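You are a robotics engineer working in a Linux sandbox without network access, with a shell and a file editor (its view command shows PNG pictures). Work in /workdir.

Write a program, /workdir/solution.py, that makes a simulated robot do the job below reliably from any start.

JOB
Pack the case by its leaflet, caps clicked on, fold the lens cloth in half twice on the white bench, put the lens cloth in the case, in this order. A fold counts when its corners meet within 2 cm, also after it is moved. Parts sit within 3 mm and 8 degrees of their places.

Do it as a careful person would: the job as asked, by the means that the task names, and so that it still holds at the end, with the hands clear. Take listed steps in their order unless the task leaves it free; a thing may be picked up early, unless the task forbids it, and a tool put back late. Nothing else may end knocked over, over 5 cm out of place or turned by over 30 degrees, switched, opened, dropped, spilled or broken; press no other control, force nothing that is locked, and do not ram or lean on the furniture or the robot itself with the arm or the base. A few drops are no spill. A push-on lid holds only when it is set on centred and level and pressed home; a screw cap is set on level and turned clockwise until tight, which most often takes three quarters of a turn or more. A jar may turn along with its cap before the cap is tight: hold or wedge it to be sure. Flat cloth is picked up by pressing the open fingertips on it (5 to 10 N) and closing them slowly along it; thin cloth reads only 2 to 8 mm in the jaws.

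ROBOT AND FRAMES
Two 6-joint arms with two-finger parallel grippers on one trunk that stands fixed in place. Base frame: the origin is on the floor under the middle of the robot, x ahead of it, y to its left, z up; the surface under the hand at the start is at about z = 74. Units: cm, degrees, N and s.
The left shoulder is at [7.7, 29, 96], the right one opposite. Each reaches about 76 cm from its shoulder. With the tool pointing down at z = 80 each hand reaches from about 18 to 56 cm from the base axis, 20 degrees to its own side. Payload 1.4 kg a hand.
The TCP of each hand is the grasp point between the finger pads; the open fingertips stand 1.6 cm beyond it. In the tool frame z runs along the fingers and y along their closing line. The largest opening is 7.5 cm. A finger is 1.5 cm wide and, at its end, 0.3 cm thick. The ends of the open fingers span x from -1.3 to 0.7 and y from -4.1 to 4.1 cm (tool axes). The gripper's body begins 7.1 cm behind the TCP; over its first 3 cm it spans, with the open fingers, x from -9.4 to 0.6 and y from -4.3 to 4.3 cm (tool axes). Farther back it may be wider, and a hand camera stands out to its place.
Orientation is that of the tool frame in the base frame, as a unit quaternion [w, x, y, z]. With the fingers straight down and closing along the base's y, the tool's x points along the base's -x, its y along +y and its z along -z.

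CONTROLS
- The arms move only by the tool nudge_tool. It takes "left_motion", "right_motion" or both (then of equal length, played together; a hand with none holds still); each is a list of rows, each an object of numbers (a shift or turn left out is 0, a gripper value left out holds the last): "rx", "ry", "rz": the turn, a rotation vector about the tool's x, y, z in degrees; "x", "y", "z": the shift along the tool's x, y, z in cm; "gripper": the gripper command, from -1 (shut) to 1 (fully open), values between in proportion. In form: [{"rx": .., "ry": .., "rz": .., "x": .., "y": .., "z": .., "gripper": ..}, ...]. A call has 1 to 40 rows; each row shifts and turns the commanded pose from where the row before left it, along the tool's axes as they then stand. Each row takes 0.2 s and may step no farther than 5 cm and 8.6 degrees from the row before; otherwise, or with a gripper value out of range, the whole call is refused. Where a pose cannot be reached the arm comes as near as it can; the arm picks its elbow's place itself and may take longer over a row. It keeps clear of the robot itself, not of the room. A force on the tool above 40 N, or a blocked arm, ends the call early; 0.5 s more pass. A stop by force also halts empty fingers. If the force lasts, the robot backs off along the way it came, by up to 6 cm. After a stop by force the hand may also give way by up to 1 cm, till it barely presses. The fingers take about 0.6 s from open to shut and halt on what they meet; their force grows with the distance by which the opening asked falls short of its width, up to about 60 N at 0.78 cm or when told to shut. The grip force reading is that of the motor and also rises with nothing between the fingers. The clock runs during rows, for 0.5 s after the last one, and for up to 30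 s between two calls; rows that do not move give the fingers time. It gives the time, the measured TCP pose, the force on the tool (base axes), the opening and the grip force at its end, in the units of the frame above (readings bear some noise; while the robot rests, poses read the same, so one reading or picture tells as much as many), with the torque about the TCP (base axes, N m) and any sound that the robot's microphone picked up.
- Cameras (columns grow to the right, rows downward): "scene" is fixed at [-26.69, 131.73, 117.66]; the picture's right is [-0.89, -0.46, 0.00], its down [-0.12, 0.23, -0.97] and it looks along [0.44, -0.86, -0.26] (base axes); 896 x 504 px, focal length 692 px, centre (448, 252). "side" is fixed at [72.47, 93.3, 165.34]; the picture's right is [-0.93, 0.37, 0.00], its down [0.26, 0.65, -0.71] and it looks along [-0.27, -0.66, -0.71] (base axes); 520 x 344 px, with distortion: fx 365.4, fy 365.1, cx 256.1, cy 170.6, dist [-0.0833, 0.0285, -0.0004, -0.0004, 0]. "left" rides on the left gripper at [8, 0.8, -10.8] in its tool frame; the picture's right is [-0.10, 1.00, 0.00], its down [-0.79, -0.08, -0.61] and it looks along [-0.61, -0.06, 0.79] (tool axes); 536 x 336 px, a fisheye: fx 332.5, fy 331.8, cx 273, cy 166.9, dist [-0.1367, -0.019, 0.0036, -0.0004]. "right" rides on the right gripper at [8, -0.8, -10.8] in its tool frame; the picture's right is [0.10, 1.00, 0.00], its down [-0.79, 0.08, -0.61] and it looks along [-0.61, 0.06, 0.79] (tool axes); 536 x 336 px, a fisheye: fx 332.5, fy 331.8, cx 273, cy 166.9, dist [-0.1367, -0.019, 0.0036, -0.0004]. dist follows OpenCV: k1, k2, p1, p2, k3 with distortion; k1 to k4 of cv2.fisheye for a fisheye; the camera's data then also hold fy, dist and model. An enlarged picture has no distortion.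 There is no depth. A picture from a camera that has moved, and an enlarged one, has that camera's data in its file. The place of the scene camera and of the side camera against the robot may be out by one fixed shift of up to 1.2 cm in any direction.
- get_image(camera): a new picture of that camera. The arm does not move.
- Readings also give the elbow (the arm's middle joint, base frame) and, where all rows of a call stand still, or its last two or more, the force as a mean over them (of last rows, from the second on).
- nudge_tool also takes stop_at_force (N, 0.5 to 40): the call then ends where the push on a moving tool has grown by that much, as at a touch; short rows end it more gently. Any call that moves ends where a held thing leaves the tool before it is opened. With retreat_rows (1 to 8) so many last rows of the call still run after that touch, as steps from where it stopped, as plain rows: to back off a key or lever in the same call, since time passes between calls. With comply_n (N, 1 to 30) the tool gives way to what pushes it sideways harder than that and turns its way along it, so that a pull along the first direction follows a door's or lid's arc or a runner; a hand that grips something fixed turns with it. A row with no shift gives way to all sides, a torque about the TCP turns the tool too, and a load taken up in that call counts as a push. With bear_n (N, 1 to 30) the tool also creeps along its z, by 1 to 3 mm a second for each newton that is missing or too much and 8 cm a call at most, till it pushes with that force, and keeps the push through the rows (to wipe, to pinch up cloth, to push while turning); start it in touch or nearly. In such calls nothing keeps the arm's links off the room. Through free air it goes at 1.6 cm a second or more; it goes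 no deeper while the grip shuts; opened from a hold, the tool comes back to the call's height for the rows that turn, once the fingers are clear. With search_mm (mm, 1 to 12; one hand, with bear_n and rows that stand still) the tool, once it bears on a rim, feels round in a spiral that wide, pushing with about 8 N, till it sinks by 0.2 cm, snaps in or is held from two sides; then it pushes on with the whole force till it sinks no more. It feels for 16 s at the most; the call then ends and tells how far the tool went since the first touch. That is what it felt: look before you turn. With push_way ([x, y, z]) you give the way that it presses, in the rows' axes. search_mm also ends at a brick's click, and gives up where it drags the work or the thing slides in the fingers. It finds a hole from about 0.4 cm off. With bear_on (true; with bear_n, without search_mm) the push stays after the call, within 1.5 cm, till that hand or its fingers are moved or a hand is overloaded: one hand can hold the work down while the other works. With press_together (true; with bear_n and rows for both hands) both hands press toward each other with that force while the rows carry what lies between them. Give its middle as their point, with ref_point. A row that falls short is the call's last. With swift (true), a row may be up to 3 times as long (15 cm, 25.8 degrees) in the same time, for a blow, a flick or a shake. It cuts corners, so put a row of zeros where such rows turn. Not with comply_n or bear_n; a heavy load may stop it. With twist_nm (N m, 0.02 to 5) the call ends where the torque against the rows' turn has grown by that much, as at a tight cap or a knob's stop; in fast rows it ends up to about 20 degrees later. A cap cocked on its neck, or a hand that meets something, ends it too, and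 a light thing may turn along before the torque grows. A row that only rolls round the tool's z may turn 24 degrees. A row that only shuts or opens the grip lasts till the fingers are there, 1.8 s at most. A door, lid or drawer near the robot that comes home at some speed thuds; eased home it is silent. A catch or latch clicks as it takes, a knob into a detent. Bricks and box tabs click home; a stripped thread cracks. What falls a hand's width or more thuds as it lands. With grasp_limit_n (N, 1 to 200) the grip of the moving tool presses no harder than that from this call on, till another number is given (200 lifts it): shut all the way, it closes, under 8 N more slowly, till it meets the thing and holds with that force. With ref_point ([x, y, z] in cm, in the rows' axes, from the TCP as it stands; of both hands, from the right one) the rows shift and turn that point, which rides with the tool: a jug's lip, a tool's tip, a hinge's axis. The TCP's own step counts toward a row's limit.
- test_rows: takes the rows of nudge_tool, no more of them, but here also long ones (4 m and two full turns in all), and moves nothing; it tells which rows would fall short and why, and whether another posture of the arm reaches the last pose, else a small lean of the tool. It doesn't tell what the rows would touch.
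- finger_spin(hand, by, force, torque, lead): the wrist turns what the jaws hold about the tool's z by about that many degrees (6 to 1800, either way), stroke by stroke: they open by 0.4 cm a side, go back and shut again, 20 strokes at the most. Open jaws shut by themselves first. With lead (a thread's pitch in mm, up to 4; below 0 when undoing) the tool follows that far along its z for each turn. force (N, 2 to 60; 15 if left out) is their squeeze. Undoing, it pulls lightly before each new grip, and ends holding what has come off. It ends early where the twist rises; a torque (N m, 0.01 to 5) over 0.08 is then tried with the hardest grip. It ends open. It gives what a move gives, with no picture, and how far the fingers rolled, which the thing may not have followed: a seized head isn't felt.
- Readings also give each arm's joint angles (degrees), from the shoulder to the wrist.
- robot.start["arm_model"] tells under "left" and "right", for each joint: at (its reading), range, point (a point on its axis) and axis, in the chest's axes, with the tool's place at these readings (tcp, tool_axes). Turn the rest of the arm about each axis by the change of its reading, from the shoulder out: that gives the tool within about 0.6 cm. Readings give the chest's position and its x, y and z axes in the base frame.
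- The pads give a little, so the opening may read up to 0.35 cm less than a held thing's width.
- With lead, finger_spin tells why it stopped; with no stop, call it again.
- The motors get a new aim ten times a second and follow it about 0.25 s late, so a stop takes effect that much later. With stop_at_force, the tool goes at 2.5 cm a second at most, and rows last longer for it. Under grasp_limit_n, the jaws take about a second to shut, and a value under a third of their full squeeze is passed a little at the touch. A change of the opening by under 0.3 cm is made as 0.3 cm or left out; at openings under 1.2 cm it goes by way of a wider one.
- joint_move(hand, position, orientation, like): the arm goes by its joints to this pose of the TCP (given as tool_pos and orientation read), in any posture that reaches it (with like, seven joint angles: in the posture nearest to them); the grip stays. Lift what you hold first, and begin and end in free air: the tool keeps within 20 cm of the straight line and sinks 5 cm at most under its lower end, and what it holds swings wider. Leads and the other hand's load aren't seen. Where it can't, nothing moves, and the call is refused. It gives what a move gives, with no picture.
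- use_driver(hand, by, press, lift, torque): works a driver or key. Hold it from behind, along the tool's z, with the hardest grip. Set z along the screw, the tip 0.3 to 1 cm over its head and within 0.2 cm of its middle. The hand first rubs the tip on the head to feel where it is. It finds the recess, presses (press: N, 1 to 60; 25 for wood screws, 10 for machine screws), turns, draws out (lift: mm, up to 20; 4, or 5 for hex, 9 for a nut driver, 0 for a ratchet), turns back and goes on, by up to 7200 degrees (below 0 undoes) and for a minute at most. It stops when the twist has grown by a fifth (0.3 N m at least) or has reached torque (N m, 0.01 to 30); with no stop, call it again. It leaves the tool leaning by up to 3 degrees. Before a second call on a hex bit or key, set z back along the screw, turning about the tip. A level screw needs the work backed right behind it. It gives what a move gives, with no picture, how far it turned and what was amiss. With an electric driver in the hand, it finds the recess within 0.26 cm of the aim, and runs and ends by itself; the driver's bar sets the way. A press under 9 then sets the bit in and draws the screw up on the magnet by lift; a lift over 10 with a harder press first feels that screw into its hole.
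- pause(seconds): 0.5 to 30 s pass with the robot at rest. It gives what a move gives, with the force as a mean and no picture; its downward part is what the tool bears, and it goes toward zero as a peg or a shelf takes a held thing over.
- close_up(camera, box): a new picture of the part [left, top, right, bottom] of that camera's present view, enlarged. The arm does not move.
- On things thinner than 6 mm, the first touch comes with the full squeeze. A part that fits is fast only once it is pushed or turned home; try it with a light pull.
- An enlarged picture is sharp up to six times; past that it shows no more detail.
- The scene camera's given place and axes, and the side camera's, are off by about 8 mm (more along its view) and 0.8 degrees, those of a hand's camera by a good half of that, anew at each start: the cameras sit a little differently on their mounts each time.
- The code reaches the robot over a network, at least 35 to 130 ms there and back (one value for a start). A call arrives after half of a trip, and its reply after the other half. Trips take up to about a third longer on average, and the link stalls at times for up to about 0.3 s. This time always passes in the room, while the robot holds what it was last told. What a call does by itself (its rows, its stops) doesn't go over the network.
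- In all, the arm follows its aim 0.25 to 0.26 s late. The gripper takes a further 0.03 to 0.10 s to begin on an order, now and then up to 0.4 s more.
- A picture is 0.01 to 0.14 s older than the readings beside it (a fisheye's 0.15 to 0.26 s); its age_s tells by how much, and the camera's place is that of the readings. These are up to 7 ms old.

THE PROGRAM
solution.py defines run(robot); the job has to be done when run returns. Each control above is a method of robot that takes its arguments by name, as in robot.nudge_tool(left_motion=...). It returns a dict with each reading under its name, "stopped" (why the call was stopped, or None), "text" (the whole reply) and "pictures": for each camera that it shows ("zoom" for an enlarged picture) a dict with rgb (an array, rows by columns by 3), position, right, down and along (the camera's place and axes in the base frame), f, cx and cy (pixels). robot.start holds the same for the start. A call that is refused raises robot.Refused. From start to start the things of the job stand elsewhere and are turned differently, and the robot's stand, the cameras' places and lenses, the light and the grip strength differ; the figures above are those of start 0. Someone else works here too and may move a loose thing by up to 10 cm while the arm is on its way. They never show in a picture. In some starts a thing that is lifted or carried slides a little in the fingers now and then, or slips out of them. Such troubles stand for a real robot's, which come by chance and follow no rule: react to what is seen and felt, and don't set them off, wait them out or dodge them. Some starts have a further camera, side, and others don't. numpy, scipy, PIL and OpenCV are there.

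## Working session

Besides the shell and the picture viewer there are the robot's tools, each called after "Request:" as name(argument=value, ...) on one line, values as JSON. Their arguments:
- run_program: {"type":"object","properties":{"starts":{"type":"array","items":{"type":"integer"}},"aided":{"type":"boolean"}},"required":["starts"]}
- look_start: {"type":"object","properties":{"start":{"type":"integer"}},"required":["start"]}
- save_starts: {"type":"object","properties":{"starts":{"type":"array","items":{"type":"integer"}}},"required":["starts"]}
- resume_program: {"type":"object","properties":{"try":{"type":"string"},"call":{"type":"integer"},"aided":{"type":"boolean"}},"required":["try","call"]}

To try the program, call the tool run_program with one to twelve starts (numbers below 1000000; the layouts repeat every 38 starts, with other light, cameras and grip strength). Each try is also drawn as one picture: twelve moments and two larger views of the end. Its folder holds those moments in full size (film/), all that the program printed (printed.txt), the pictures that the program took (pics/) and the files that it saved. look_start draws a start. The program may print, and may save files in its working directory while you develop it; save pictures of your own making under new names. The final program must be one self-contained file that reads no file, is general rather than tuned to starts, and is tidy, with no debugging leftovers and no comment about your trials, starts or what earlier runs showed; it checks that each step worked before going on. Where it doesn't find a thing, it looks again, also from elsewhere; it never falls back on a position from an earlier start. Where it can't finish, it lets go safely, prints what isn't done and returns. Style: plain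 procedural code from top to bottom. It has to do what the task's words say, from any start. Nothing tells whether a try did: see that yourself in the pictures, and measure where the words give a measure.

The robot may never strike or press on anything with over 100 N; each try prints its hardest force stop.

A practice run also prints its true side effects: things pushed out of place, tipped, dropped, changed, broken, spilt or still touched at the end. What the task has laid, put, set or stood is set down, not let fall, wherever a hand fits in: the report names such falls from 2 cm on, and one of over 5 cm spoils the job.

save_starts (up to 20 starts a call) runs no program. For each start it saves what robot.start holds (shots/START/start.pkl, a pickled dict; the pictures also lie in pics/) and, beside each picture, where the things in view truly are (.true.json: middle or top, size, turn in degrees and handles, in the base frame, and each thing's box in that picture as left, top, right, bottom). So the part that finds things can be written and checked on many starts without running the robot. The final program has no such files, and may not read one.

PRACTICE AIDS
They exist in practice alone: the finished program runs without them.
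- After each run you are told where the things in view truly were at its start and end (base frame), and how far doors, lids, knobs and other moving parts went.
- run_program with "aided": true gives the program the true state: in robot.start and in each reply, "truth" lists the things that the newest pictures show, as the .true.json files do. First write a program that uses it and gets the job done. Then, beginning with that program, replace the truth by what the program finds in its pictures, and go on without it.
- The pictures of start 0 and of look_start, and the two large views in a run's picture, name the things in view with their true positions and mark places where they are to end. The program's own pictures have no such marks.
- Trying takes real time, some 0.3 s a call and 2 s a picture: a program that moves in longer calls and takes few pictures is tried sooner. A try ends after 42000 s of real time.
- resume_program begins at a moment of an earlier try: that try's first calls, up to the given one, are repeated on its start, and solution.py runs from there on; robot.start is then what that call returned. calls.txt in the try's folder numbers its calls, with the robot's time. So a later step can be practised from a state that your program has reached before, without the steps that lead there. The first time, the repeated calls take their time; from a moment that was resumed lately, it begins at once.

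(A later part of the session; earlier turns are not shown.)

```bash
cd /workdir/dev; cat p1.py p2.py p3.py
```

```text
"""Packs the lens care kit by its leaflet, folds the lens cloth twice and lays it in the case.

Lengths are in cm and angles in degrees. Poses are 4 x 4 matrices in the base frame.
"""
import cv2
import numpy as np
from scipy.spatial import ConvexHull
from scipy.spatial.transform import Rotation

BENCH = 74.0
SIDE = {'left': 1.0, 'right': -1.0}
LIMITS = np.array([[-148, 173], [-88, 118], [2, 175], [-88, 88], [2, 178], [-118, 118]], float)
UPPER_ARM, FOREARM, ELBOW_BEND = 26.4, np.hypot(24.5, 6.0), np.arctan2(24.5, 6.0)
FULL_OPEN = 7.5

# Colours are relative to the white of the bench.
COLOUR = {
    'blue': (.23, .39, .63), 'foam': (.3, .3, .33), 'black': (.27, .27, .28), 'glass': (.53, .53, .56),
    'silver': (1.08, 1.08, 1.09), 'pink': (1.11, .96, .95), 'tan': (.7, .53, .36), 'bristle': (.33, .3, .28),
    'red': (.8, .25, .23), 'mint': (.7, .88, .75), 'white': (1.15, 1.15, 1.14), 'teal': (.34, .72, .82),
    'green': (.32, .66, .41), 'yellow': (1.02, .84, .2), 'cloth': (1.05, .92, .48)}

# Outline of each round part from its foot up: (height, radius, colour of the band that ends here).
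PROFILE = {
    'loupe': [(0, 2.1, ''), (1.42, 2.1, 'black'), (1.42, 1.78, 'black'), (3.59, 1.78, 'black'), (3.59, 1.28, 'black'),
              (3.2, 1.28, 'black'), (3.2, 0, 'glass')],
    'tin': [(0, 2.21, ''), (.09, 2.3, 'silver'), (2.37, 2.3, 'silver'), (2.37, 2.04, 'silver'), (3.03, 2.04, 'silver'),
            (3.2, 1.81, 'silver'), (3.2, 0, 'pink')],
    'blower': [(0, 1.8, ''), (.1, 1.89, 'red'), (1.6, 1.89, 'red'), (2.6, 2.24, 'red'), (4.3, 2.24, 'red'),
               (6.2, .8, 'red'), (6.2, .57, 'red'), (9.2, .24, 'black'), (9.2, 0, 'black')],
    'brush': [(0, 1, ''), (.08, 1.07, 'tan'), (4.22, 1.07, 'tan'), (4.22, .94, 'tan'), (5.26, .94, 'silver'),
              (6.88, 1.16, 'bristle'), (7.58, .63, 'bristle'), (7.58, 0, 'bristle')],
    'cleaner': [(0, 1.64, ''), (.06, 1.7, 'teal'), (1.82, 1.7, 'teal'), (4.82, 1.7, 'white'), (5.84, 1.7, 'teal'),
                (6.04, 1.49, 'teal'), (6.04, 1.09, 'teal'), (7.04, 1.09, 'white'), (7.04, .6, 'white'),
                (8.15, .6, 'white'), (8.15, 0, 'white')],
    'swab tube': [(0, 1.28, ''), (5.92, 1.28, 'mint'), (5.92, 1.05, 'mint'), (6.67, 1.05, 'mint'), (6.86, .78, 'mint'),
                  (6.86, 0, 'white')],
    'tin cap': [(0, 2.31, ''), (.09, 2.4, 'yellow'), (1.05, 2.4, 'yellow'), (1.14, 2.31, 'yellow'), (1.14, 0, 'yellow')],
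    'swab cap': [(0, 1.33, ''), (.06, 1.39, 'green'), (1.24, 1.39, 'green'), (1.34, 1.29, 'green'), (1.34, 0, 'green')],
    'cleaner cap': [(0, 1.35, ''), (.1, 1.45, 'white'), (2.46, 1.45, 'white'), (2.54, 1.37, 'white'), (2.54, 0, 'white')]}
SHAPE = {name: np.array([p[:2] for p in outline], float) for name, outline in PROFILE.items()}

# The case, in its own frame: the origin is under its middle and the pockets lie toward +y.
CASE_HALF, CASE_RIM, DIVIDER, FOAM_TOP, CASE_FLOOR = np.array([9.7, 16.1]), 2.22, 2.42, 1.76, .42
FOAM_MIDDLE, FOAM_HALF = np.array([0, 9.49]), np.array([9.34, 6.24])
BAY_MIDDLE, BAY_HALF = np.array([0, -6.4]), np.array([9.3, 9.3])
POCKET = {'loupe': (-6.2, 6.4, 2.15), 'tin': (-6.2, 12.6, 2.35), 'blower': (0, 6.4, 1.95),
          'brush': (0, 12.6, 1.15), 'cleaner': (6.2, 6.4, 1.76), 'swab tube': (6.2, 12.6, 1.35)}

W = {}      # the robot, its latest readings and all that is known about the scene


class Trouble(Exception):
    """A step could not be done."""


# ---------------------------------------------------------------- geometry and arm model

def rot(v):
    return cv2.Rodrigues(np.radians(np.asarray(v, float)))[0]


def pose(R, p):
    T = np.eye(4)
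    T[:3, :3], T[:3, 3] = R, p
    return T


def shift(x=0.0, y=0.0, z=0.0):
    return pose(np.eye(3), [x, y, z])


def twist(v):
    """The pose of a six-vector: shift, then rotation vector."""
    return pose(rot(v[3:]), v[:3])


def inv(T):
    return pose(T[:3, :3].T, -T[:3, :3].T @ T[:3, 3])


def between(A, B):
    """The six-vector that leads from pose A to pose B, in A's axes."""
    D = inv(A) @ B
    return np.r_[D[:3, 3], Rotation.from_matrix(D[:3, :3]).as_rotvec(degrees=True)]


def apply(T, points):
    return np.asarray(points, float) @ T[:3, :3].T + T[:3, 3]


def norm(v):
    return np.linalg.norm(v, axis=-1)


def unit(v):
    return v / (norm(v)[..., None] + 1e-12)


def tool(p, yaw=0.0, pitch=0.0):
    """Fingers down at p, leaning forward by pitch and turned about the vertical by yaw."""
    return pose(rot([0, 0, yaw]) @ rot([0, 180 - pitch, 0]), p)


def chain(hand, q):
    """The tool's pose, and a point and the direction of each joint axis, at joint angles q."""
    s = SIDE[hand]
    points = np.array([[6, 30 * s, 92], [8, 30 * s, 96], [8, 30 * s, 122.4], [32.5, 30 * s, 128.4],
                       [39.9, 30 * s, 128.4], [43.4, 30 * s, 128.4]])
    axes = np.array([[0, 0, -s], [0, 1, 0], [0, 1, 0], [0, 1, 0], [0, 0, s], [-s, 0, 0]])
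    T, moved_points, moved_axes = np.eye(4), [], []
    for p, a, angle in zip(points, axes, q - np.array([0, 0, 90, 0, 90, 0])):
        moved_points.append(apply(T, p))
        moved_axes.append(T[:3, :3] @ a)
        R = rot(a * angle)
        T = T @ pose(R, p - R @ p)
    return T @ tool([56.53, 30 * s, 124.0], 0, 90), np.array(moved_points), np.array(moved_axes)


def forward(hand, q):
    return chain(hand, q)[0]


def joints_for(hand, T):
    """Joint angles for one pose or an array of poses; the elbow is past straight where the arm is too short."""
    s = SIDE[hand]
    x, z, p = T[..., :3, 0], T[..., :3, 2], T[..., :3, 3]
    wrist = p - 16.63 * z - 4.4 * x - [6, 30 * s, 96]
    azimuth = np.arctan2(wrist[..., 1], wrist[..., 0])
    c, n = np.cos(azimuth), np.sin(azimuth)
    z_out, z_side = z[..., 0] * c + z[..., 1] * n, z[..., 1] * c - z[..., 0] * n
    x_out, x_side = x[..., 0] * c + x[..., 1] * n, x[..., 1] * c - x[..., 0] * n
    dip = np.arctan2(-z[..., 2], z_out)
    dip = np.where(dip < -np.pi / 2, dip + 2 * np.pi, dip)
    swing = np.arcsin(np.clip(z_side, -1, 1))
    r = np.hypot(wrist[..., 0], wrist[..., 1]) - 2 - 7.4 * np.cos(dip)
    h = wrist[..., 2] + 7.4 * np.sin(dip)
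    k = (r * r + h * h - UPPER_ARM ** 2 - FOREARM ** 2) / (2 * UPPER_ARM * FOREARM)
    bend = np.arccos(np.clip(k, -1, 1))
    shoulder = np.arctan2(r, h) - np.arctan2(FOREARM * np.sin(bend), UPPER_ARM + FOREARM * np.cos(bend))
    elbow = bend - ELBOW_BEND
    roll = np.arctan2(np.cos(swing) * x_side - np.sin(swing) * (x_out * np.cos(dip) - x[..., 2] * np.sin(dip)),
                      -x_out * np.sin(dip) - x[..., 2] * np.cos(dip))
    return np.degrees(np.stack([-s * azimuth, shoulder, elbow + np.pi / 2 - 3 * np.maximum(k - 1, 0),
                                dip - shoulder - elbow, np.pi / 2 + s * swing, -s * roll], -1))


def joint_room(hand, T):
    """How many degrees the nearest joint stays from its limit or the elbow from straight."""
    q = np.array([joints_for(hand, T), joints_for(hand, shift(*-W['drift'][hand]) @ T) - W['offset'][hand]])
    return np.minimum(np.minimum(q - LIMITS[:, 0], LIMITS[:, 1] - q).min(-1), (q[..., 2] - 17) / 2).min(0)


def jacobian(hand, q, T):
    """Shift and turn of the frame T, in its own axes, for one degree of each joint."""
    _, points, axes = chain(hand, q)
    return np.vstack([(np.radians(np.cross(axes, T[:3, 3] - points)) @ T[:3, :3]).T, (axes @ T[:3, :3]).T])


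def read_pose(hand):
    w, x, y, z = W['reply'][hand + '_orientation']
    return pose(Rotation.from_quat([x, y, z, w]).as_matrix(), W['reply'][hand + '_tool_pos'])


def read_joints(hand):
    return joints_for(hand, read_pose(hand))


def steering(hand, q):
    """Degrees of each joint for one cm of the tool along each base axis."""
    return np.linalg.inv(jacobian(hand, q, shift(*forward(hand, q)[:3, 3])))[:, :3]


def joint_error(hand, steer):
    """By how much the joints differ from their readings: fixed offsets, and a bounded drift of the tool."""
    drift = steer @ W['drift'][hand]
    return W['offset'][hand] + drift / max(1, abs(drift).max() / 10)


def tool_now(hand):
    """Where the tool really is, by the calibration."""
    q = read_joints(hand)
    return forward(hand, q + joint_error(hand, steering(hand, q)))


def opening(hand):
    return W['reply'][hand + '_width']


# ---------------------------------------------------------------- pictures

def make_view(hand, picture, white=None):
    """A hand camera's picture in bench-white units, with its optics and the arm's state."""
    rgb = picture['rgb'].astype(np.float32)
    if white is None:
        top = rgb.max(2)
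        pale = (rgb.min(2) > .6 * top) & (top > 40)
        white = np.median(rgb[pale & (top >= np.percentile(top[pale], 60))], 0) if pale.any() else np.full(3, 160.)
    axes = Rotation.from_matrix(np.array([picture['right'], picture['down'], picture['along']]).T).as_matrix()
    view = {'hand': hand, 'image': rgb / np.float32(white), 'white': white, 'q': read_joints(hand),
            'steer': steering(hand, read_joints(hand)), 'opening': opening(hand),
            'given': inv(read_pose(hand)) @ pose(axes, picture['position']),
            'f': np.array([picture['f'], picture.get('fy', picture['f'])]),
            'centre': np.array([picture['cx'], picture['cy']]),
            'dist': picture['dist'] if picture.get('model') == 'fisheye' else None}
    place_view(view)
    return view


def place_view(view):
    """Sets the view's tool and camera pose by the present calibration."""
    view['tool'] = forward(view['hand'], view['q'] + joint_error(view['hand'], view['steer']))
    view['camera'] = view['tool'] @ W['mount'][view['hand']] @ view['given']


def lens(view, angle):
    if view['dist'] is None:
        return np.tan(np.minimum(angle, 1.45))
    k, t = view['dist'], np.minimum(angle, 1.2)
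    t2 = t * t
    return t * (1 + t2 * (k[0] + t2 * (k[1] + t2 * (k[2] + t2 * k[3]))))


def project(view, points):
    v = apply(inv(view['camera']), points)
    r = np.hypot(v[..., 0], v[..., 1]) + 1e-9
    return view['centre'] + view['f'] * v[..., :2] * (lens(view, np.arctan2(r, v[..., 2])) / r)[..., None]


def rays(view, pixels):
    n = (pixels - view['centre']) / view['f']
    table = np.linspace(0, 1.2, 600)
    angle = np.interp(norm(n), lens(view, table), table)[..., None]
    return np.concatenate([unit(n) * np.sin(angle), np.cos(angle)], -1) @ view['camera'][:3, :3].T


def in_picture(view, pixels):
    h, w = view['image'].shape[:2]
    ok = (pixels[..., 0] > 3) & (pixels[..., 0] < w - 4) & (pixels[..., 1] > 3) & (pixels[..., 1] < h - 4)
    return ok if view['dist'] is None else ok & (norm((pixels - view['centre']) / view['f']) < .83)


def sample(image, pixels):
    """The image's values at an array of pixels of any shape."""
    flat = pixels.reshape(-1, 2).astype(np.float32)
    grid = np.pad(flat, ((0, 1024 - len(flat) % 1024), (0, 0))).reshape(-1, 1024, 2)
    values = cv2.remap(image, grid[..., 0], grid[..., 1], cv2.INTER_LINEAR, borderMode=cv2.BORDER_REPLICATE)
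    return values.reshape((-1,) + image.shape[2:])[:len(flat)].reshape(pixels.shape[:-1] + image.shape[2:])


def likeness(seen, colour, spread=.09):
    """How well seen colours match a colour, from 0 to 1, allowing for shade."""
    colour = np.asarray(colour, np.float32)
    shade = np.clip((seen * colour).sum(-1) / (colour * colour).sum(-1), .5, 1.25)[..., None]
    return np.exp(-.5 * ((seen / shade - colour) ** 2).sum(-1) / spread ** 2 / 2)


# ---------------------------------------------------------------- what the cameras should see

def hit_convex(origin, directions, planes):
    """Distance along each ray to a convex body given by its planes (normal, offset)."""
    slope = directions @ planes[:, :3].T
    t = -(planes[:, :3] @ origin + planes[:, 3]) / np.where(abs(slope) < 1e-9, 1e-9, slope)
    enter, leave = np.where(slope < 0, t, 0).max(-1), np.where(slope >= 0, t, np.inf).min(-1)
    return np.where(enter < leave, enter, np.inf)


def box_planes(low, high):
    return np.c_[np.vstack([np.eye(3), -np.eye(3)]), np.r_[-np.array(high), low]]


def hit_case(origin, directions):
    """Distance to the case and the colour there, for rays in the case's frame."""
    t = hit_convex(origin, directions, box_planes([*-CASE_HALF, 0], [*CASE_HALF, CASE_RIM]))
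    rim, divider, top, floor = (origin[:2] + directions[:, :2] * (z - origin[2]) / (directions[:, 2:] - 1e-9)
                                for z in (CASE_RIM, DIVIDER, FOAM_TOP, CASE_FLOOR))
    foam = ((abs(rim) < FOAM_MIDDLE + FOAM_HALF).all(1) & (divider[:, 1] > FOAM_MIDDLE[1] - FOAM_HALF[1])
            & (abs(top - FOAM_MIDDLE) < FOAM_HALF).all(1))
    colour = np.where(foam[:, None], COLOUR['foam'], COLOUR['blue'])
    level = np.where(foam, FOAM_TOP, np.nan)
    for x, y, r in POCKET.values():
        inside = foam & (norm(top - [x, y]) < r)
        colour[inside & (norm(floor - [x, y]) < r)] = COLOUR['blue']
        level[inside] = CASE_FLOOR
    return np.where(np.isnan(level), t, (level - origin[2]) / (directions[:, 2] - 1e-9)), colour


def bands(name):
    """Each band of a round part as the line a * radius + b * height = c, with (a, b) pointing out."""
    step = unit(np.diff(SHAPE[name], axis=0))
    a, b = step[:, 0], -step[:, 1]
    return a, b, a * SHAPE[name][:-1, 1] + b * SHAPE[name][:-1, 0]


def band_colours(name):
    return np.array([COLOUR[p[2]] for p in PROFILE[name][1:]]) * (.6 + .4 * np.maximum(bands(name)[1], 0))[:, None]


def hit_part(name, origin, directions):
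    """Distance to a round part and the colour there, for rays in the part's frame."""
    (a, b, c), shape = bands(name), SHAPE[name]
    A, B, C = (directions[:, :2] ** 2).sum(1)[:, None], directions[:, :2] @ origin[:2, None], origin[:2] @ origin[:2]
    u, v = c - b * origin[2], -b * directions[:, 2:]
    square = a * a * (B * B - A * C) - 2 * B * u * v + A * u * u + C * v * v
    t = (u * v - a * a * B - a * np.sqrt(abs(square))) / (a * a * A - v * v + 1e-15)
    at = np.stack([origin[2] + t * directions[:, 2:], np.sqrt(abs(A * t * t + 2 * B * t + C))], -1) - shape[:-1]
    step = np.diff(shape, axis=0)
    along = (at * step).sum(-1) / (step * step).sum(-1)
    on = (square >= 0) & (t > 0) & (along >= 0) & (along <= 1) & (abs(at[..., 1] * a + at[..., 0] * b) < 1e-3)
    t = np.where(on, t, np.inf)
    return t.min(1), band_colours(name)[t.argmin(1)]


def hidden_by_hand(view, directions, distance=np.inf):
    """Which rays meet the fingers or the palm, taken a little larger than they are, before the distance."""
    if 'hulls' not in view:
        view['hulls'] = [box_planes([-9.5, -7, -12], [1, 7, -6])]
        for s in (1, -1):
            corners = [[x, s * (view['opening'] / 2 + y), z] for z, xs, ys in
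                       ((1.8, (.9, -1), (-.1, .5)), (-7.3, (1, -9.6), (-.1, 2.9))) for x in xs for y in ys]
            view['hulls'].append(ConvexHull(corners).equations)
    origin, local = apply(inv(view['tool']), view['camera'][:3, 3]), directions @ view['tool'][:3, :3]
    return np.min([hit_convex(origin, local, planes) for planes in view['hulls']], 0) < distance
< truncated lines 324-397 >
..., along = pixels[:, None] + s[:, None] * across[:, None], across[:, None, ::-1] * [1, -1]
    strip = cv2.GaussianBlur(sum(sample(view['image'], line + k * along) for k in (-1.2, 0, 1.2)) / 3, (5, 1), 1)
    contrast, slope = after - before, strip[:, 7:-3] - strip[:, 3:-7]
    # Where the two sides differ only by shade or gloss, either may be the brighter one.
    sure = (norm(unit(after) - unit(before)) > .1) | (abs(np.log(norm(after) / norm(before))) > 1)
    rise = np.where(sure, (slope * unit(contrast - .75 * contrast.mean(-1, keepdims=True))).sum(-1), norm(slope))
    merit, s = rise, s[5:-5]
    if span > 5:
        wrong = ((strip[:, :-10] - before) ** 2).sum(-1) + ((strip[:, 10:] - after) ** 2).sum(-1)
        cap = np.where(sure, .4 * norm(contrast), .1)
        merit = (np.minimum(rise, cap) + .05 * rise) * np.exp(-wrong * sure / .4 - .5 * (s / span) ** 2)
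    rows, best = np.arange(len(points)), np.clip(merit.argmax(1), 1, len(s) - 2)
    left, peak, right = rise[rows, best - 1], rise[rows, best], rise[rows, best + 1]
    miss = s[best] + .5 * np.clip(.5 * (left - right) / np.minimum(left - 2 * peak + right, -1e-6), -1, 1)
    change = np.stack([((project(view, apply(T @ twist(d), points)) - pixels) * across).sum(1) / .01
                       for d in .01 * np.eye(6)], 1)
    return miss / scale, change / scale[:, None], peak > .025 + .05 * (norm(contrast) * sure)[:, 0]


def fit(views, name, guess, spread, reaches):
    """Moves a thing from the guess, within the spread of its six coordinates, till its edges match the views.

    Gives the pose, the share and the number of edge points that match, and the weight matrix of the pose.
    """
    scene, prior = {**W['scene'], name: guess}, np.diag(np.array(spread, float) ** -2)
    for reach in reaches:
        miss, change, seen = (np.concatenate(m) for m in zip(*(measure_edges(v, name, scene, reach) for v in views)))
        noise, drift, step = .02 + .12 * reach, between(guess, scene[name]), np.zeros(6)
        for power in (1, 1, 1, 2, 2, 2):
            weight = seen / (1 + ((miss - change @ step) / (2 * noise)) ** 2) ** power / noise ** 2 / 8
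            information = change.T @ (change * weight[:, None])
            step = np.linalg.solve(information + prior, change.T @ (weight * miss) - prior @ drift)
        scene[name] = scene[name] @ twist(step)
    matched = (seen & (abs(miss - change @ step) < .1)).sum()
    return scene[name], matched / max(len(miss), 1), matched, information


# ---------------------------------------------------------------- moving the arms

SLACK = np.array([.15, .9, .3, .45, .45, .4])       # degrees by which each joint trails its command
STIFFNESS = np.array([1.4, 1.4, 1.4, .175, .175, .175])     # N m per degree


def call(tool_name, **arguments):
    W['reply'] = getattr(W['robot'], tool_name)(**arguments)
    W['heard'] += ' '.join(line for line in W['reply']['text'].split('\n') if line.startswith('heard'))
    return W['reply']


def path_to(A, B, step=3.0, turn=6.0, least=1):
    """Poses along the straight way from A to B, without A."""
    v = between(A, B)
    n = max(least, int(np.ceil(max(norm(v[:3]) / step, norm(v[3:]) / turn))))
    return [A @ twist(v * k / n) for k in range(1, n + 1)]


def paths_to(starts, ends, step=3.0, turn=6.0):
    """Straight ways for each hand in ends, all with the same number of poses."""
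    n = max(len(path_to(starts[hand], T, step, turn)) for hand, T in ends.items())
    return {hand: path_to(starts[hand], T, step, turn, n) for hand, T in ends.items()}


def send(angles, widths=None, **how):
    """Commands each hand through its list of joint angles; tells whether all rows ran."""
    poses, grips = {hand: [W['command'][hand]] for hand in angles}, []
    for i, row in enumerate(zip(*angles.values())):
        ways = paths_to({hand: way[-1] for hand, way in poses.items()},
                        {hand: forward(hand, q) for hand, q in zip(angles, row)}, 4.9, 8.4)
        for hand, way in ways.items():
            poses[hand] += way
        grips += [{} if widths is None else {'gripper': float(min(2 * widths[i] / FULL_OPEN - 1, 1))}] * len(way)
    for i in range(0, len(grips), 40):
        rows = {hand + '_motion': [dict(zip(('x', 'y', 'z', 'rx', 'ry', 'rz'), map(float, between(A, B))), **grip)
                                   for A, B, grip in zip(way[i:], way[i + 1:], grips[i:i + 40])]
                for hand, way in poses.items()}
        reply = call('nudge_tool', **rows, **how, grasp_limit_n=max(W['squeeze'][hand] for hand in angles))
        for hand, way in poses.items():
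            W['command'][hand] = way[:i + 41][-1]
            if reply['stopped'] or how or 'out of reach' in reply['text']:
                anchor(hand, read_pose(hand))
        if reply['stopped']:
            return False
    return True


def learn_sag(hand, before):
    """Updates the middle of each joint's dead band from a move in free air that began at these angles."""
    q, sag = read_joints(hand), W['sag'][hand]
    lag = joints_for(hand, W['command'][hand]) - q
    found = np.where(abs(q - before) > .12, lag - SLACK * np.sign(q - before), np.clip(sag, lag - SLACK, lag + SLACK))
    W['sag'][hand] = np.clip(sag + .3 * (found - sag), -1.5, 1.5)


def motor_angles(hand, T):
    """What the joints read when the tool really is at the pose, or as near to it as they go."""
    low, high = LIMITS[:, 0] + [1, 1, 16, 1, 1, 1], LIMITS[:, 1] - 1
    q = real = np.clip(joints_for(hand, T), low, high)
    for _ in range(4):
        q = np.clip(real - joint_error(hand, steering(hand, q)), low, high)
    return q


def anchor(hand, command):
    """Commands a pose by the joints, after which the commanded pose is known exactly."""
    call('joint_move', hand=hand, position=command[:3, 3].tolist(),
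         orientation=np.roll(Rotation.from_matrix(command[:3, :3]).as_quat(), 1).tolist())
    W['command'][hand] = command


def follow(ways, width=None, **how):
    """Runs each hand along its list of poses, each joint's command leading by its dead band."""
    angles = {}
    for hand, poses in ways.items():
        q = np.array([read_joints(hand)] + [motor_angles(hand, T) for T in poses])
        angles[hand] = q[1:] + W['sag'][hand] + SLACK * np.tanh(np.diff(q, axis=0) / .05)
    return send(angles, None if width is None else [width] * len(poses), **how)


def glide(hand, T, step=3.0, width=None):
    return follow({hand: path_to(tool_now(hand), T, step, 2.5 * step)}, width)


def set_fingers(hand, widths):
    """Runs the fingers through the widths while the arm's command stays."""
    return send({hand: [joints_for(hand, W['command'][hand])] * len(widths)}, widths)


def miss_of(hand, goal, grip):
    """Shift and turn (base axes) still needed to bring the frame grip, which rides on the tool, to the goal."""
    now = tool_now(hand) @ grip
    v = between(now, goal)
    return np.r_[now[:3, :3] @ v[:3], now[:3, :3] @ v[3:]]


def settle(hand, goal, grip=np.eye(4), within=(.1, .1, .2, 1.5, 1.5, 3), tries=8):
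    """Brings the frame grip to the goal although the joints stick and slip, by moving few of them at a time."""
    extra = np.zeros(6)
    for _ in range(tries):
        miss = miss_of(hand, goal, grip) / within
        if max(norm(miss[:2]), *abs(miss[2:])) < 1:
            return True
        q = read_joints(hand)
        now = tool_now(hand)
        J = jacobian(hand, joints_for(hand, now), shift(*(now @ grip)[:3, 3])) / np.array(within)[:, None]
        options = []
        for subset in range(1, 64):
            moving = np.array([subset >> i & 1 for i in range(6)], bool)
            K = J * moving
            step = np.linalg.solve(K.T @ K + .05 * np.eye(6), K.T @ miss)
            step = np.sign(step) * np.maximum(abs(step), np.minimum(SLACK, .3))
            options.append((((miss - K @ step) ** 2).sum() + ((K * np.minimum(SLACK, .3) / 2) ** 2).sum(), step))
        step = min(options, key=lambda option: option[0])[1]
        if not send({hand: [q + step + W['sag'][hand] + np.sign(step) * (SLACK + extra)]}):
            return False
        learn_sag(hand, q)
        stuck = (step != 0) & ((read_joints(hand) - q) * np.sign(step) < .12)
        extra = np.where(stuck, np.minimum(extra + .1, .6), 0)
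    return False


# ---------------------------------------------------------------- keeping clear

def hand_points(width):
    """Points on the outside of the fingers, the palm, the wrist and the camera, in the tool frame."""
    points = []
    for z in (1.6, 1, .3, -.5, -1.5, -2.8, -4.2, -5.6, -7.1):
        front, thick = -.9 + .98 * (z - 1.6), .35 + .22 * (1.6 - z)
        points += [(x, s * (width / 2 + y), z) for x in np.linspace(front, .7, 2 + int((.7 - front) / 1.3))
                   for y in (0, thick) for s in (1, -1)]
    points += [(x, y, z) for x in np.linspace(-9.4, .7, 6) for y in np.linspace(-4.5, 4.5, 7) for z in (-7.1, -10.1)]
    points += [(-4.4 + r * np.cos(t), r * np.sin(t), z) for r, z in ((3.2, -13), (4.5, -16), (4.5, -20), (4.5, -24))
               for t in np.arange(12) * np.pi / 6]
    points += [(x, y, z) for x in (2.5, 4.5, 6.5, 8.3, 10.2) for y in (-2.3, -.8, .8, 2.3) for z in (-10.2, -13)]
    return np.array(points)


def part_points(name):
    return np.vstack([ring_points(0, 0, z, r, 1)[:, :3] for z, r in SHAPE[name] if r > 0])


def obstacles(points, skip=()):
    """For each of the blocks and discs that the scene is made of: how far beside it the points lie, and its top."""
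    def beside(xy, middle, half):
        return np.maximum(abs(xy[..., 0] - middle[0]) - half[0], abs(xy[..., 1] - middle[1]) - half[1])

    yield beside(points, (0, 0), (17, 45)), 85.5                        # the robot's own beam and shoulders
    yield np.hypot(points[..., 0] - 6.5, abs(points[..., 1]) - 30) - 5.5, 140.0
    for name, T in W['scene'].items():
        if name == 'case':
            local = apply(inv(T), points)
            edge = beside(local, (0, 0), CASE_HALF)
            yield edge, BENCH + FOAM_TOP
            yield abs(edge + .18) - .18, BENCH + CASE_RIM
            yield beside(local, (0, 3.08), (CASE_HALF[0], .18)), BENCH + DIVIDER
            for front, top in ((13, 4), (14.5, 8), (16, 13), (18, 28)):     # the leaflet leans back behind the case
                yield beside(local, (front + 20, 3), (20, 28)), BENCH + top
        elif name not in skip:
            outline = np.vstack([SHAPE[name], (SHAPE[name][1:] + SHAPE[name][:-1]) / 2])
            if T[2, 2] > .95:
                distance = norm(points[..., :2] - T[:2, 3])
                for z, r in outline:
                    if ((outline >= (z, r)).all(1)).sum() == 1:
                        yield distance - r, T[2, 3] + z
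            else:
                for z, r in outline:
                    middle = apply(T, [0, 0, z])
                    yield norm(points[..., :2] - middle[:2]) - r, middle[2] + r * norm(T[:2, 2])


def floor_under(points, margin, skip=()):
    """The height of the highest thing within the margin of each point, seen from above."""
    height = np.full(points.shape[:-1], BENCH)
    for distance, top in obstacles(points, skip):
        height[(distance < margin) & (height < top)] = top
    return height


def floor_map(margin, skip=()):
    return floor_under(grid_points(*[np.arange(-100, 100, .4)] * 2), margin, skip).reshape(500, 500)


def on_map(heights, points):
    return heights[tuple(np.clip(points[..., i] * 2.5 + 250.5, 0, 499).astype(int) for i in (0, 1))]


def crowding(clouds, skip=()):
    """For each cloud of points a cost that grows as it nears things; about 1 where it all but touches one."""
    cost = np.exp((BENCH - clouds[..., 2].min(-1)) / .3)
    for distance, top in obstacles(clouds, skip):
        cost += np.exp(np.minimum(-np.maximum(distance, clouds[..., 2] - top).min(-1) / .3, 9))
    return cost


def placed_points(poses, points):
    return np.einsum('nij,kj->nki', poses[:, :3, :3], points) + poses[:, None, :3, 3]


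def heading(T):
    """Yaw and pitch of a tool pose."""
    yaw = np.degrees(np.arctan2(-T[0, 1], T[1, 1]))
    along = rot([0, 0, -yaw]) @ T[:3, 2]
    return np.array([yaw, np.degrees(np.arctan2(along[0], -along[2]))])


def route(hand, A, B, width, load=()):
    """Poses from A to B along the lowest and shortest curve that clears everything, or None.

    load is a held thing's name and points on it, in the tool frame.
    """
    points = np.vstack([hand_points(width), *load[1:]])
    qa, qb = joints_for(hand, A), joints_for(hand, B)
    t = np.linspace(0, 1, 20 + int(max(norm(B[:2, 3] - A[:2, 3]), norm(qb - qa) / 4)))[:, None]
    poses = np.array([forward(hand, q) for q in qa + t * (qb - qa)])
    cloud = placed_points(poses, points) - poses[:, None, :3, 3]
    pulls = np.array([(0, 0)] + [(r * np.cos(a), r * np.sin(a)) for r in (10, 24) for a in np.arange(8) * np.pi / 4])
    ways = (A[:2, 3] + t * t * (3 - 2 * t) * (B[:2, 3] - A[:2, 3]) + 3 * t * (1 - t) ** 2 * pulls[:, None, None]
            + 3 * t * t * (1 - t) * pulls[:, None]).reshape(-1, len(t), 2)
    run = np.cumsum(norm(np.diff(ways, axis=1, prepend=ways[:, :1])), 1)
    swept = ways[:, :, None] + cloud[..., :2]
    poses, options = np.tile(poses, (len(ways), 1, 1, 1)), []
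    for margin, penalty in ((1.5, 0), (.9, 4), (.4, 10)):
        need = (on_map(floor_map(margin, load[:1]), swept) + margin - cloud[..., 2]).max(-1)
        need = np.maximum(need, min(A[2, 3], B[2, 3]))
        need[:, [0, -1]] = np.maximum(need[:, [0, -1]], [A[2, 3], B[2, 3]])
        heights = (need[:, None] - np.maximum(abs(run[..., None] - run[:, None]) - 1.2, 0)).max(-1)
        poses[..., :3, 3] = np.dstack([ways, heights])
        room = joint_room(hand, poses).min(1)
        cost = (penalty + .12 * run[:, -1] + heights.max(1) / 2 + heights.mean(1) / 2 + np.maximum(4 - room, 0) / 2
                + np.where(room > -2, 0, np.inf))
        options.append((cost.min(), poses[cost.argmin()].copy()))
        if cost.min() < heights.min() + 12:
            break
    cost, poses = min(options, key=lambda option: option[0])
    if np.isinf(cost):
        return None
    poses = np.array([A] + path_to(A, poses[0], .5) + list(poses) + path_to(poses[-1], B, .5))
    rows = np.cumsum(np.maximum(norm(np.diff(poses[:, :3, 3], axis=0)) / (2 if load else 3),
                                abs(np.diff(joints_for(hand, poses), axis=0)).max(1) / 7))
    return list(poses[1:][np.diff(np.floor(rows), prepend=0) > 0]) + [B]


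def travel(hand, T, width=None, load=()):
    poses = route(hand, tool_now(hand), T, max(opening(hand), width or 0), load)
    if poses is None:
        raise Trouble('there is no free way for the %s hand' % hand)
    if not follow({hand: poses}, width):
        raise Trouble('the %s hand met something on its way' % hand)


def park(hand):
    travel(hand, tool([24, 46 * SIDE[hand], 100], 35 * SIDE[hand], 0))
```

```bash
cd /workdir/dev; cat mk.sh; cat p7.py p8.py
```

```text
#!/bin/bash
cd /workdir/dev; cat "$@" > /workdir/solution.py; python3 -m py_compile /workdir/solution.py
# ---------------------------------------------------------------- seeing the cloth

CELL = .25
MAP_X, MAP_Y = np.arange(10, 95, CELL), np.arange(-55, 75, CELL)


def direction(angle):
    return np.stack([np.cos(np.radians(angle)), np.sin(np.radians(angle))], -1)


def bearing(v):
    return np.degrees(np.arctan2(v[1], v[0]))


def top_view(views, z=BENCH + .15):
    """The bench seen from above, put together from the views, and where any of them shows it."""
    places = grid_points(MAP_X, MAP_Y, z)
    total, sight = np.zeros((len(places), 3)), np.zeros(len(places))
    for view in views:
        pixels, eye = project(view, places), view['camera'][:3, 3] - places
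        weight = usable(view, pixels) * (30 * eye[:, 2] / norm(eye) ** 2) ** 6
        total += sample(view['image'], pixels) * weight[:, None]
        sight += weight
    return (total / (sight[:, None] + 1e-12)).reshape(len(MAP_X), len(MAP_Y), 3), sight.reshape(len(MAP_X), -1) > .003


def yellowness(colours):
    """1 for the cloth and 0 for the bench, in light and in shade."""
    red, green, blue = np.moveaxis(colours, -1, 0)
    return np.clip((1 - blue / (green + 1e-3)) / .55, 0, 1) * (green > .7 * red) * (red > .95 * green) * (red > .25)


def find_front(views):
    """The x at which the bench begins."""
    image, seen = top_view(views, BENCH)
    pale = (image.min(2) > .55) & (image.min(2) > .8 * image.max(2)) | (yellowness(image) > .5)
    span = abs(MAP_Y - W['scene']['case'][1, 3] - 10) < 40
    off = ((seen & ~pale)[:, span].sum(1) >= .7 * seen[:, span].sum(1))
    nearest = min(T[0, 3] for T in W['scene'].values())
    return MAP_X[off & (MAP_X < nearest)].max(initial=17) + 1


def cloth_outline(views):
    """Points around the largest yellow patch, and the share of them that border on something seen."""
    image, seen = top_view(views)
    yellow = (seen & (yellowness(image) > .5)).astype(np.uint8)
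    contours = cv2.findContours(cv2.morphologyEx(yellow, cv2.MORPH_OPEN, np.ones((3, 3))), cv2.RETR_EXTERNAL,
                                cv2.CHAIN_APPROX_NONE)[0]
    if not contours:
        return np.zeros((0, 2)), 0
    columns, rows = max(contours, key=cv2.contourArea)[:, 0].T
    return np.c_[MAP_X[rows], MAP_Y[columns]], cv2.erode(seen.astype(np.uint8), np.ones((5, 5)))[rows, columns].mean()


def rectangle(outline, line=90):
    """The smallest rectangle around the points: middle, the axis nearest to the line, width along it, and length."""
    (x, y), sizes, angle = cv2.minAreaRect(outline.astype(np.float32))
    k = round((line - angle) / 90)
    return np.array([x, y]), angle + 90 * k, sizes[k % 2] - .5, sizes[1 - k % 2] - .5


def spots(piece, ahead, across):
    """Points of a rectangle, by shares of its half length and half width."""
    middle, line, width, length = piece
    return (middle + np.multiply.outer(ahead, direction(line - 90)) * length / 2
            + np.multiply.outer(across, direction(line)) * width / 2)


def see_cloth(hand, piece):
    """Looks at the cloth, which is thought to be this rectangle, till all of its outline is seen."""
    views, need = [], np.ones(8)
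    targets = np.c_[spots(piece, [-1, -1, -1, 0, 1, 1, 1, 0], [-1, 0, 1, 1, 1, 0, -1, -1]), np.full(8, BENCH)]
    for _ in range(4):
        _, T, worth = best_view([hand], targets, need)
        use(hand)
        travel(hand, T, FULL_OPEN)
        views.append(look(hand))
        need = need * (1 - .8 * worth)
        outline, whole = cloth_outline(views)
        if whole > .99:
            break
    return outline, views


def see_edge(view, start, along, inward):
    """How far inward of the stretch from start to start + along the view shows an edge of the cloth, or None."""
    across = np.arange(-3, 3.01, .05)
    places = start + np.linspace(0, 1, 15)[:, None, None] * along + across[:, None] * inward
    pixels = project(view, np.dstack([places, np.full(places.shape[:2], BENCH + .15)]))
    yellow, seen = yellowness(sample(view['image'], pixels)), usable(view, pixels)
    steps = np.where(seen[:, 12:] & seen[:, :-12], yellow[:, 12:] - yellow[:, :-12], 0)
    found = [np.average(across[6:-6], weights=np.maximum(s - .7 * s.max(), 0)) for s in steps if s.max() > .5]
    return np.median(found) if len(found) > 3 else None


# ---------------------------------------------------------------- handling the cloth

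TIP = shift(.7, 0, 1.6)     # the corner of the fingertips that meets the bench
INSET, HEM = 1.2, 2.9       # how far from the cloth's side, and from the last crease, the fingertips pinch
LEANS = np.array([(turn, pitch, roll) for turn in range(-36, 37, 12) for pitch in range(-15, 46, 10)
                  for roll in range(-45, 46, 15)], float)
UPRIGHT = LEANS[(LEANS[:, 2] == 0) & (LEANS[:, 1] > 0)]
STRAIGHT = UPRIGHT[UPRIGHT[:, 0] == 0]
# Ways of the fingertips: distance to the side on which the cloth comes to lie, and height.
LIFT = np.array([(0, 0), (0, 15.5)])
LAY = np.array([(16.5, 15.5), (9, 10.3), (3.2, 4.5), (0, 1.2)])
STOW = np.array([(12, 12.5), (6.5, 8), (2, 3.5), (0, 1.4)])


def leaning(points, yaw, leans):
    """Tool poses with the fingertips at the points, for each lean (turn, pitch and roll) from the yaw."""
    turn, pitch, roll = np.reshape(leans, (-1, 3)).T
    R = Rotation.from_euler('ZXY', np.c_[yaw + turn, roll, 180 - pitch], degrees=True).as_matrix()
    poses = np.tile(np.eye(4), np.shape(points)[:-1] + (len(R), 1, 1))
    poses[..., :3, :3], poses[..., :3, 3] = R, np.asarray(points)[..., None, :] - R @ TIP[:3, 3]
    return poses


def way_points(places, yaw, side, way):
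    """The points of a way that ends at each of the places; side is 1 on the left of the yaw and -1 on its right."""
    xy = np.reshape(places, (-1, 1, 2)) + side * way[:, :1] * direction(yaw + 90)
    return np.dstack([xy, np.broadcast_to(BENCH + way[:, 1], xy.shape[:2])])


def lean_costs(hand, points, yaw, leans, liked=(0, 15, 0), span=np.inf):
    """What each lean costs at each point; infinite if out of reach, or in the way of things or of a hand at the span."""
    hull = hand_points(5)[::2] - TIP[:3, 3]
    cloud = hull[hull[:, 2] < -3] @ leaning(np.zeros(3), yaw, leans)[:, :3, :3].transpose(0, 2, 1)
    room = joint_room(hand, leaning(points, yaw, leans))
    fine = (room > 0) & ((cloud[..., :2] @ direction(yaw)).max(1) < span / 2 - .6)
    index = np.nonzero(fine)
    cloud = points[index[:-1]][:, None] + cloud[index[-1]]
    fine[index] = (on_map(W['floor'], cloud) < cloud[..., 2] - 1).all(1)
    return np.where(fine, 3 * np.exp(-abs(room) / 3), np.inf) + (((leans - liked) / (25, 50, 45)) ** 2).sum(1)


def line_ends(middles, line, span):
    """Place and yaw of each hand when they face each other over the span."""
    return {hand: (middles + s * span / 2 * direction(line), line + 90 + 90 * s) for hand, s in SIDE.items()}


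def both_cost(middles, line, span, side, way, leans):
    return sum(lean_costs(hand, way_points(places, yaw, -SIDE[hand] * side, way), yaw, leans, span=span).min(-1).mean(-1)
               for hand, (places, yaw) in line_ends(middles, line, span).items())


def one_cost(hand, places, yaw, side, way, leans=STRAIGHT):
    """For each place and lean the cost of taking one hand along the way."""
    return lean_costs(hand, way_points(places, yaw, side, way), yaw, leans).mean(1)


def free_places(line, width, length, step=2.0):
    """Middles at which such a rectangle lies on the bench, clear of all things."""
    middles = grid_points(np.arange(W['front'] + 6, 62, step), np.arange(-40, 40, step))[:, :2]
    ground = spots((middles[:, None], line, width, length), *grid_points(*[np.linspace(-1, 1, 15)] * 2).T[:2])
    return middles[((on_map(W['floor'], ground) == BENCH) & (ground[..., 0] > W['front'])).all(1)]


def cheapest(options, what):
    """The rest of the option whose first entry is the lowest."""
    best = min(options, key=lambda option: option[0], default=[np.inf])
    if np.isinf(best[0]):
        raise Trouble('there is no way to ' + what)
    return best[1:]


def fingertips(hand):
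    return (tool_now(hand) @ TIP)[:3, 3]


def set_all_fingers(hands, widths):
    return send({hand: [joints_for(hand, W['command'][hand])] * len(widths) for hand in hands}, widths)


def slide(piece, goal, goal_line):
    """Draws the flat cloth over the bench under both fingertips, till its middle lies at the goal."""
    middle, line, width, length = piece
    steps = np.linspace(0, 1, 3 + int(max(norm(goal - middle), abs(goal_line - line) / 3) / 1.5))
    frames = np.array([pose(rot([0, 0, line - 90 + k * (goal_line - line)]), [*(middle + k * (goal - middle)), BENCH])
                       for k in steps])
    options = []
    for x, y, _ in grid_points(np.array([-1, 0, 1]) * (length / 2 - 5), np.array([-1, 0, 1]) * (width / 2 - 5.5)):
        way = apply(frames[-1], [x, y, 0]) - apply(frames[0], [x, y, 0])
        lead = unit(way) @ (apply(frames[0], [x, y, 0]) - frames[0][:3, 3])
        for hand in SIDE:
            for yaw in range(-180, 180, 30):
                for pitch in (5, 20, 35):
                    poses = frames @ tool([x, y, 0], yaw, pitch) @ inv(TIP)
                    room, cloud = joint_room(hand, poses).min(), placed_points(poses, hand_points(6)[::2])
                    if room > 2 and (on_map(W['floor'], cloud) < cloud[..., 2] + 1).all():
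                        options.append((-norm(way) - lead + pitch / 10 + 20 / room, hand, poses))
    hand, poses = cheapest(options, 'slide the cloth into reach')
    use(hand)
    travel(hand, shift(z=2) @ poses[0], 6)
    settle(hand, shift(z=.6) @ poses[0], within=(.5, .5, .4, .6, .6, 5))
    follow({hand: [poses[0]] * 8 + list(poses)}, bear_n=3)
    lag = (poses[-1] @ TIP)[:2, 3] - fingertips(hand)[:2]       # the soft wrist stays behind by about as much each time
    follow({hand: path_to(tool_now(hand), shift(*lag) @ poses[-1], least=8)}, bear_n=3)
    glide(hand, shift(z=4) @ tool_now(hand), 1.5)


def aim(hand, place, yaw, lean, width, edges):
    """Looks down on a place on the cloth and gives the pose for a pinch there, set right by the cloth's edges.

    Each edge is given by its bearing from the yaw and its distance from the place.
    """
    down = leaning(np.r_[place, BENCH], yaw, lean)[0]
    travel(hand, shift(z=7) @ down, width)
    view, rows, offsets = look(hand), list(.01 * np.eye(2)), [0, 0]
    for angle, distance in edges:
        out, along = direction(yaw + angle), direction(yaw + angle + 90)
        offset = see_edge(view, place + distance * out - 3 * along, 6 * along, -out)
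        note((hand, angle, offset))
        if offset is not None:
            rows.append(-out)
            offsets.append(offset)
    return shift(*np.linalg.lstsq(rows, offsets, rcond=None)[0]) @ down


def bear_down(hand, force):
    for _ in range(3):
        height = fingertips(hand)[2]
        press(hand, TIP, force)
        if height - fingertips(hand)[2] < .6:
            break


def pinch(downs, width, force):
    """Presses each hand's open fingertips on the cloth at its pose and closes them along it; gives the thinnest hold."""
    for hand, down in downs.items():
        glide(hand, shift(z=.8) @ down, 1.5)
        settle(hand, shift(z=.8) @ down, within=(.2, .2, .4, .7, .7, 3))
        glide(hand, shift(z=-.2) @ down, .4)
        bear_down(hand, force)
        W['squeeze'][hand] = 200
    if not set_all_fingers(downs, np.r_[np.arange(width, 1.2, -.35), 0, 0]):
        for hand in downs:
            press(hand, TIP, force)
        set_all_fingers(downs, [0, 0])
    for hand in downs:
        press(hand, TIP, 0)
    return min(map(opening, downs))


def unpinch(hands, width, force):
    """Opens the fingers, on the cloth with the force so that its ridge is spread flat, and lifts them off."""
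    for hand in hands if force else ():
        bear_down(hand, force)
    set_all_fingers(hands, np.r_[np.arange(1.3, width, .4), width, width])
    follow({hand: path_to(tool_now(hand), shift(z=6) @ tool_now(hand), 1.5, least=6)[:6] for hand in hands})


# ---------------------------------------------------------------- folding

def move_line(middle, line, span, side, step, leans):
    """Brings the fingertips of both hands together to a step of a way; tells whether they still hold the cloth."""
    ends = {hand: way_points(place, yaw, -SIDE[hand] * side, np.array([step]))[0, 0]
            for hand, (place, yaw) in line_ends(middle, line, span).items()}
    starts, ways = {hand: fingertips(hand) for hand in SIDE}, {hand: [tool_now(hand)] for hand in SIDE}
    for k in np.linspace(0, 1, 2 + int(max(norm(ends[hand] - starts[hand]) for hand in SIDE) / 6))[1:]:
        left, right = (starts[hand] + k * (ends[hand] - starts[hand]) for hand in SIDE)
        poses = {}
        for hand, (place, yaw) in line_ends((left + right)[:2] / 2, bearing(left - right), span).items():
            point = np.r_[place, (left + right)[2] / 2]
            lean = LEANS[lean_costs(hand, point[None], yaw, LEANS, leans[hand], span).argmin()]
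            poses[hand] = leaning(point, yaw, lean)[0]
        for hand, way in paths_to({hand: way[-1] for hand, way in ways.items()}, poses, 1.5, 4).items():
            ways[hand] += way
    return follow({hand: way[1:] for hand, way in ways.items()}) and min(map(opening, SIDE)) > .06


def reach_cost(middles, line, width):
    return both_cost(middles, line, width - 2 * INSET, 1, LIFT[:1], UPRIGHT)


def bring_near(piece):
    """Slides the flat cloth to where both hands reach the ends of its midline; tells whether that was needed."""
    middle, line, width, length = piece
    now, options = reach_cost(middle, line, width)[0], []
    for goal_line in range(70, 111, 10):
        middles = free_places(goal_line, width - 1, length - 1, 1.5)
        cost = reach_cost(middles, goal_line, width) + norm(middles - middle) / 40 + abs(goal_line - line) / 100
        options += [(c, c, m, goal_line) for c, m in zip(cost, middles)]
    cost, goal, goal_line = cheapest(options + [(now, now, middle, line)], 'reach the cloth with both hands')
    note(('reach', now, cost, goal, goal_line))
    if now < cost + .6:
        return False
    slide(piece, goal, goal_line)
    return True


def plan_strip(piece):
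    """Where to lay the cloth after the first fold: where the fingertips end, their line, and the cloth's side of it."""
    middle, line, width, length = piece
    options = []
    for goal_line in range(60, 121, 15):
        middles = free_places(goal_line, width, length / 2 + 2)
        again = np.min([one_cost(hand, middles, goal_line + turn, 1, LIFT).min(-1, initial=np.inf)
                        for hand in SIDE for turn in (90, 270)], 0) + norm(middles - middle) / 100
        for side in (-1, 1):
            ends = middles - side * (length / 4 - 2.3) * direction(goal_line + 90)
            near = (again + norm(ends - (36, 0)) / 20).argsort()[:25]
            cost = again[near] + both_cost(ends[near], goal_line, width - 2 * INSET, side, LAY[[0, -1]], LEANS)
            options += [(c + abs(goal_line - line) / 150, end, goal_line, side) for c, end in zip(cost, ends[near])]
    note(('strip', min([o[0] for o in options], default=0)))
    return cheapest(options, 'lay down the folded cloth')


def fold_once(piece):
    """Lifts the cloth by both ends of its midline, so that the halves hang together, and draws it down flat."""
    middle, line, width, length = piece
    goal, goal_line, side = plan_strip(piece)
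    leans, downs = {}, {}
    park('left')
    for hand, (place, yaw) in list(line_ends(middle, line, width - 2 * INSET).items())[::-1]:
        leans[hand] = UPRIGHT[lean_costs(hand, np.array([[*place, BENCH]]), yaw, UPRIGHT, span=width - 2 * INSET).argmin()]
        downs[hand] = aim(hand, place, yaw, leans[hand], 4.2, ((180, INSET), (90, length / 2), (-90, length / 2)))
    note(('fold', goal, goal_line, side, *leans.values()))
    if pinch(downs, 4.2, 8) < .08:
        raise Trouble('the hands did not get the cloth')
    note('pinched')
    left, right = fingertips('left')[:2], fingertips('right')[:2]
    moves = [((left + right) / 2, bearing(left - right), LIFT[1])] + [(goal, goal_line, step) for step in LAY]
    for middle, line, step in moves:
        if not move_line(middle, line, norm(left - right) - .3, side, step, leans):
            raise Trouble('the cloth slipped from the fingers')
    unpinch(SIDE, 3.5, 0)
    park('right')
    W['active'] = 'left'
    return goal + side * (length / 4 - 2.3) * direction(goal_line + 90), goal_line + 90, length / 2, width


def carry(hand, end, yaw, side, lean, way):
    """Lifts the pinched cloth till it hangs, takes it to the way's start and draws it down along the way."""
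    up = tool_now(hand)
    up = shift(z=BENCH + way[0, 1] - fingertips(hand)[2]) @ up
    glide(hand, up, 1.5)
    note('up')
    hanging = grid_points(np.linspace(-7.5, 7.5, 9), [-1.5, 1.5], 1.5 - way[0, 1]) @ rot([0, 0, heading(up)[0]]).T
    poses = leaning(way_points(end, yaw, side, way)[0], yaw, lean)[:, 0]
    travel(hand, poses[0], load=('cloth', hanging @ up[:3, :3] + TIP[:3, 3]))
    note('there')
    if not follow({hand: sum((path_to(A, B, 1.2) for A, B in zip(poses, poses[1:])), [])}) or opening(hand) < .06:
        raise Trouble('the cloth slipped from the fingers')
    settle(hand, poses[-1], within=(.5, .5, .4, 1.5, 1.5, 5), tries=3)


def plan_stow(size):
    """For each straight lean the cost of laying the folded cloth in the bay, and how: place, yaw and side."""
    middle, turn = apply(W['scene']['case'], [*BAY_MIDDLE, 0])[:2], bearing(W['scene']['case'][:, 0])
    plans = [(middle - side * (size / 2 - HEM) * direction(yaw + 90), yaw, side)
             for yaw in turn + np.array([-90, 0, 90]) for side in (-1, 1)]
    cost = np.array([one_cost('right', *plan, STOW)[0] + .5 * (plan[2] * direction(plan[1] + 90)[1] > -.5) for plan in plans])
    return cost.min(0), [plans[i] for i in cost.argmin(0)]


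def fold_again(piece):
    """Lifts the strip by its middle, so that its halves hang together, and draws it down flat."""
    middle, line, width, length = piece
    stow_cost, options = plan_stow(width)[0], []
    takes = [(hand, line + turn, one_cost(hand, middle, line + turn, 1, LIFT)[0]) for hand in SIDE for turn in (0, 180)]
    for yaw in range(-180, 180, 15):
        middles = free_places(yaw, width + 2, length / 2 + 2, 3)
        for side in (-1, 1):
            ends = middles - side * (length / 4 - 2.3) * direction(yaw + 90)
            again = np.min([(one_cost('right', ends, yaw + turn, 1, LIFT * .8) + stow_cost).min(-1, initial=np.inf)
                            for turn in (0, 180)], 0) + norm(middles - middle) / 60
            near = again.argsort()[:10]
            for hand, take_yaw, take in takes:
                cost = again[near, None] + take + one_cost(hand, ends[near], yaw, side, LAY[[0, -1]])
                cost += abs((yaw - take_yaw + 180) % 360 - 180) / 200
                options += [(c.min(), hand, take_yaw, STRAIGHT[c.argmin()], end, yaw, side) for c, end in zip(cost, ends[near])]
    hand, take_yaw, lean, end, yaw, side = cheapest(options, 'fold the cloth again')
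    note(('again', min(o[0] for o in options), hand, take_yaw, lean, end, yaw, side))
    use(hand)
    down = aim(hand, middle, take_yaw, lean, 6, ((0, width / 2), (180, width / 2), (90, length / 2), (-90, length / 2)))
    down = vary(down)
    if pinch({hand: down}, 6, 10) < .08:
        raise Trouble('the hand did not get the cloth')
    note('pinched')
    carry(hand, end, yaw, side, lean, LAY)
    unpinch([hand], 3.5, 0)
    return end + side * (length / 4 - 2.3) * direction(yaw + 90), yaw + 90 - 90 * side, width, length / 2


def stow(piece):
    """Pinches the folded cloth beside its last crease, which is on the right of the line, and lays it in the bay."""
    middle, line, width, length = piece
    place, (stow_cost, plans) = middle + (length / 2 - HEM) * direction(line - 90), plan_stow(length)
    options = []
    for side in (-1, 1):
        take_yaw = line + 90 - 90 * side
        for lean, take in zip(STRAIGHT, one_cost('right', place, take_yaw, 1, LIFT * .8)[0]):
            for yaw in bearing(W['scene']['case'][:, 0]) + np.array([-90, 0, 90]):
                end = apply(W['scene']['case'], [*BAY_MIDDLE, 0])[:2] - side * (length / 2 - HEM) * direction(yaw + 90)
                options.append((take + one_cost('right', end, yaw, side, STOW, lean[None])[0, 0], take_yaw, lean, end, yaw, side))
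    take_yaw, lean, end, yaw, side = cheapest(options, 'bring the cloth to the case')
    note(('stow', min(o[0] for o in options), take_yaw, lean, end, yaw, side))
    use('right')
    down = aim('right', place, take_yaw, lean, 5, ((0, width / 2), (180, width / 2), (-90 * side, HEM)))
    if pinch({'right': down}, 5, 10) < .08:
        raise Trouble('the hand did not get the cloth')
    note('pinched')
    carry('right', end, yaw, side, lean, STOW)
    note('laid')
    unpinch(['right'], 5, 5)
```

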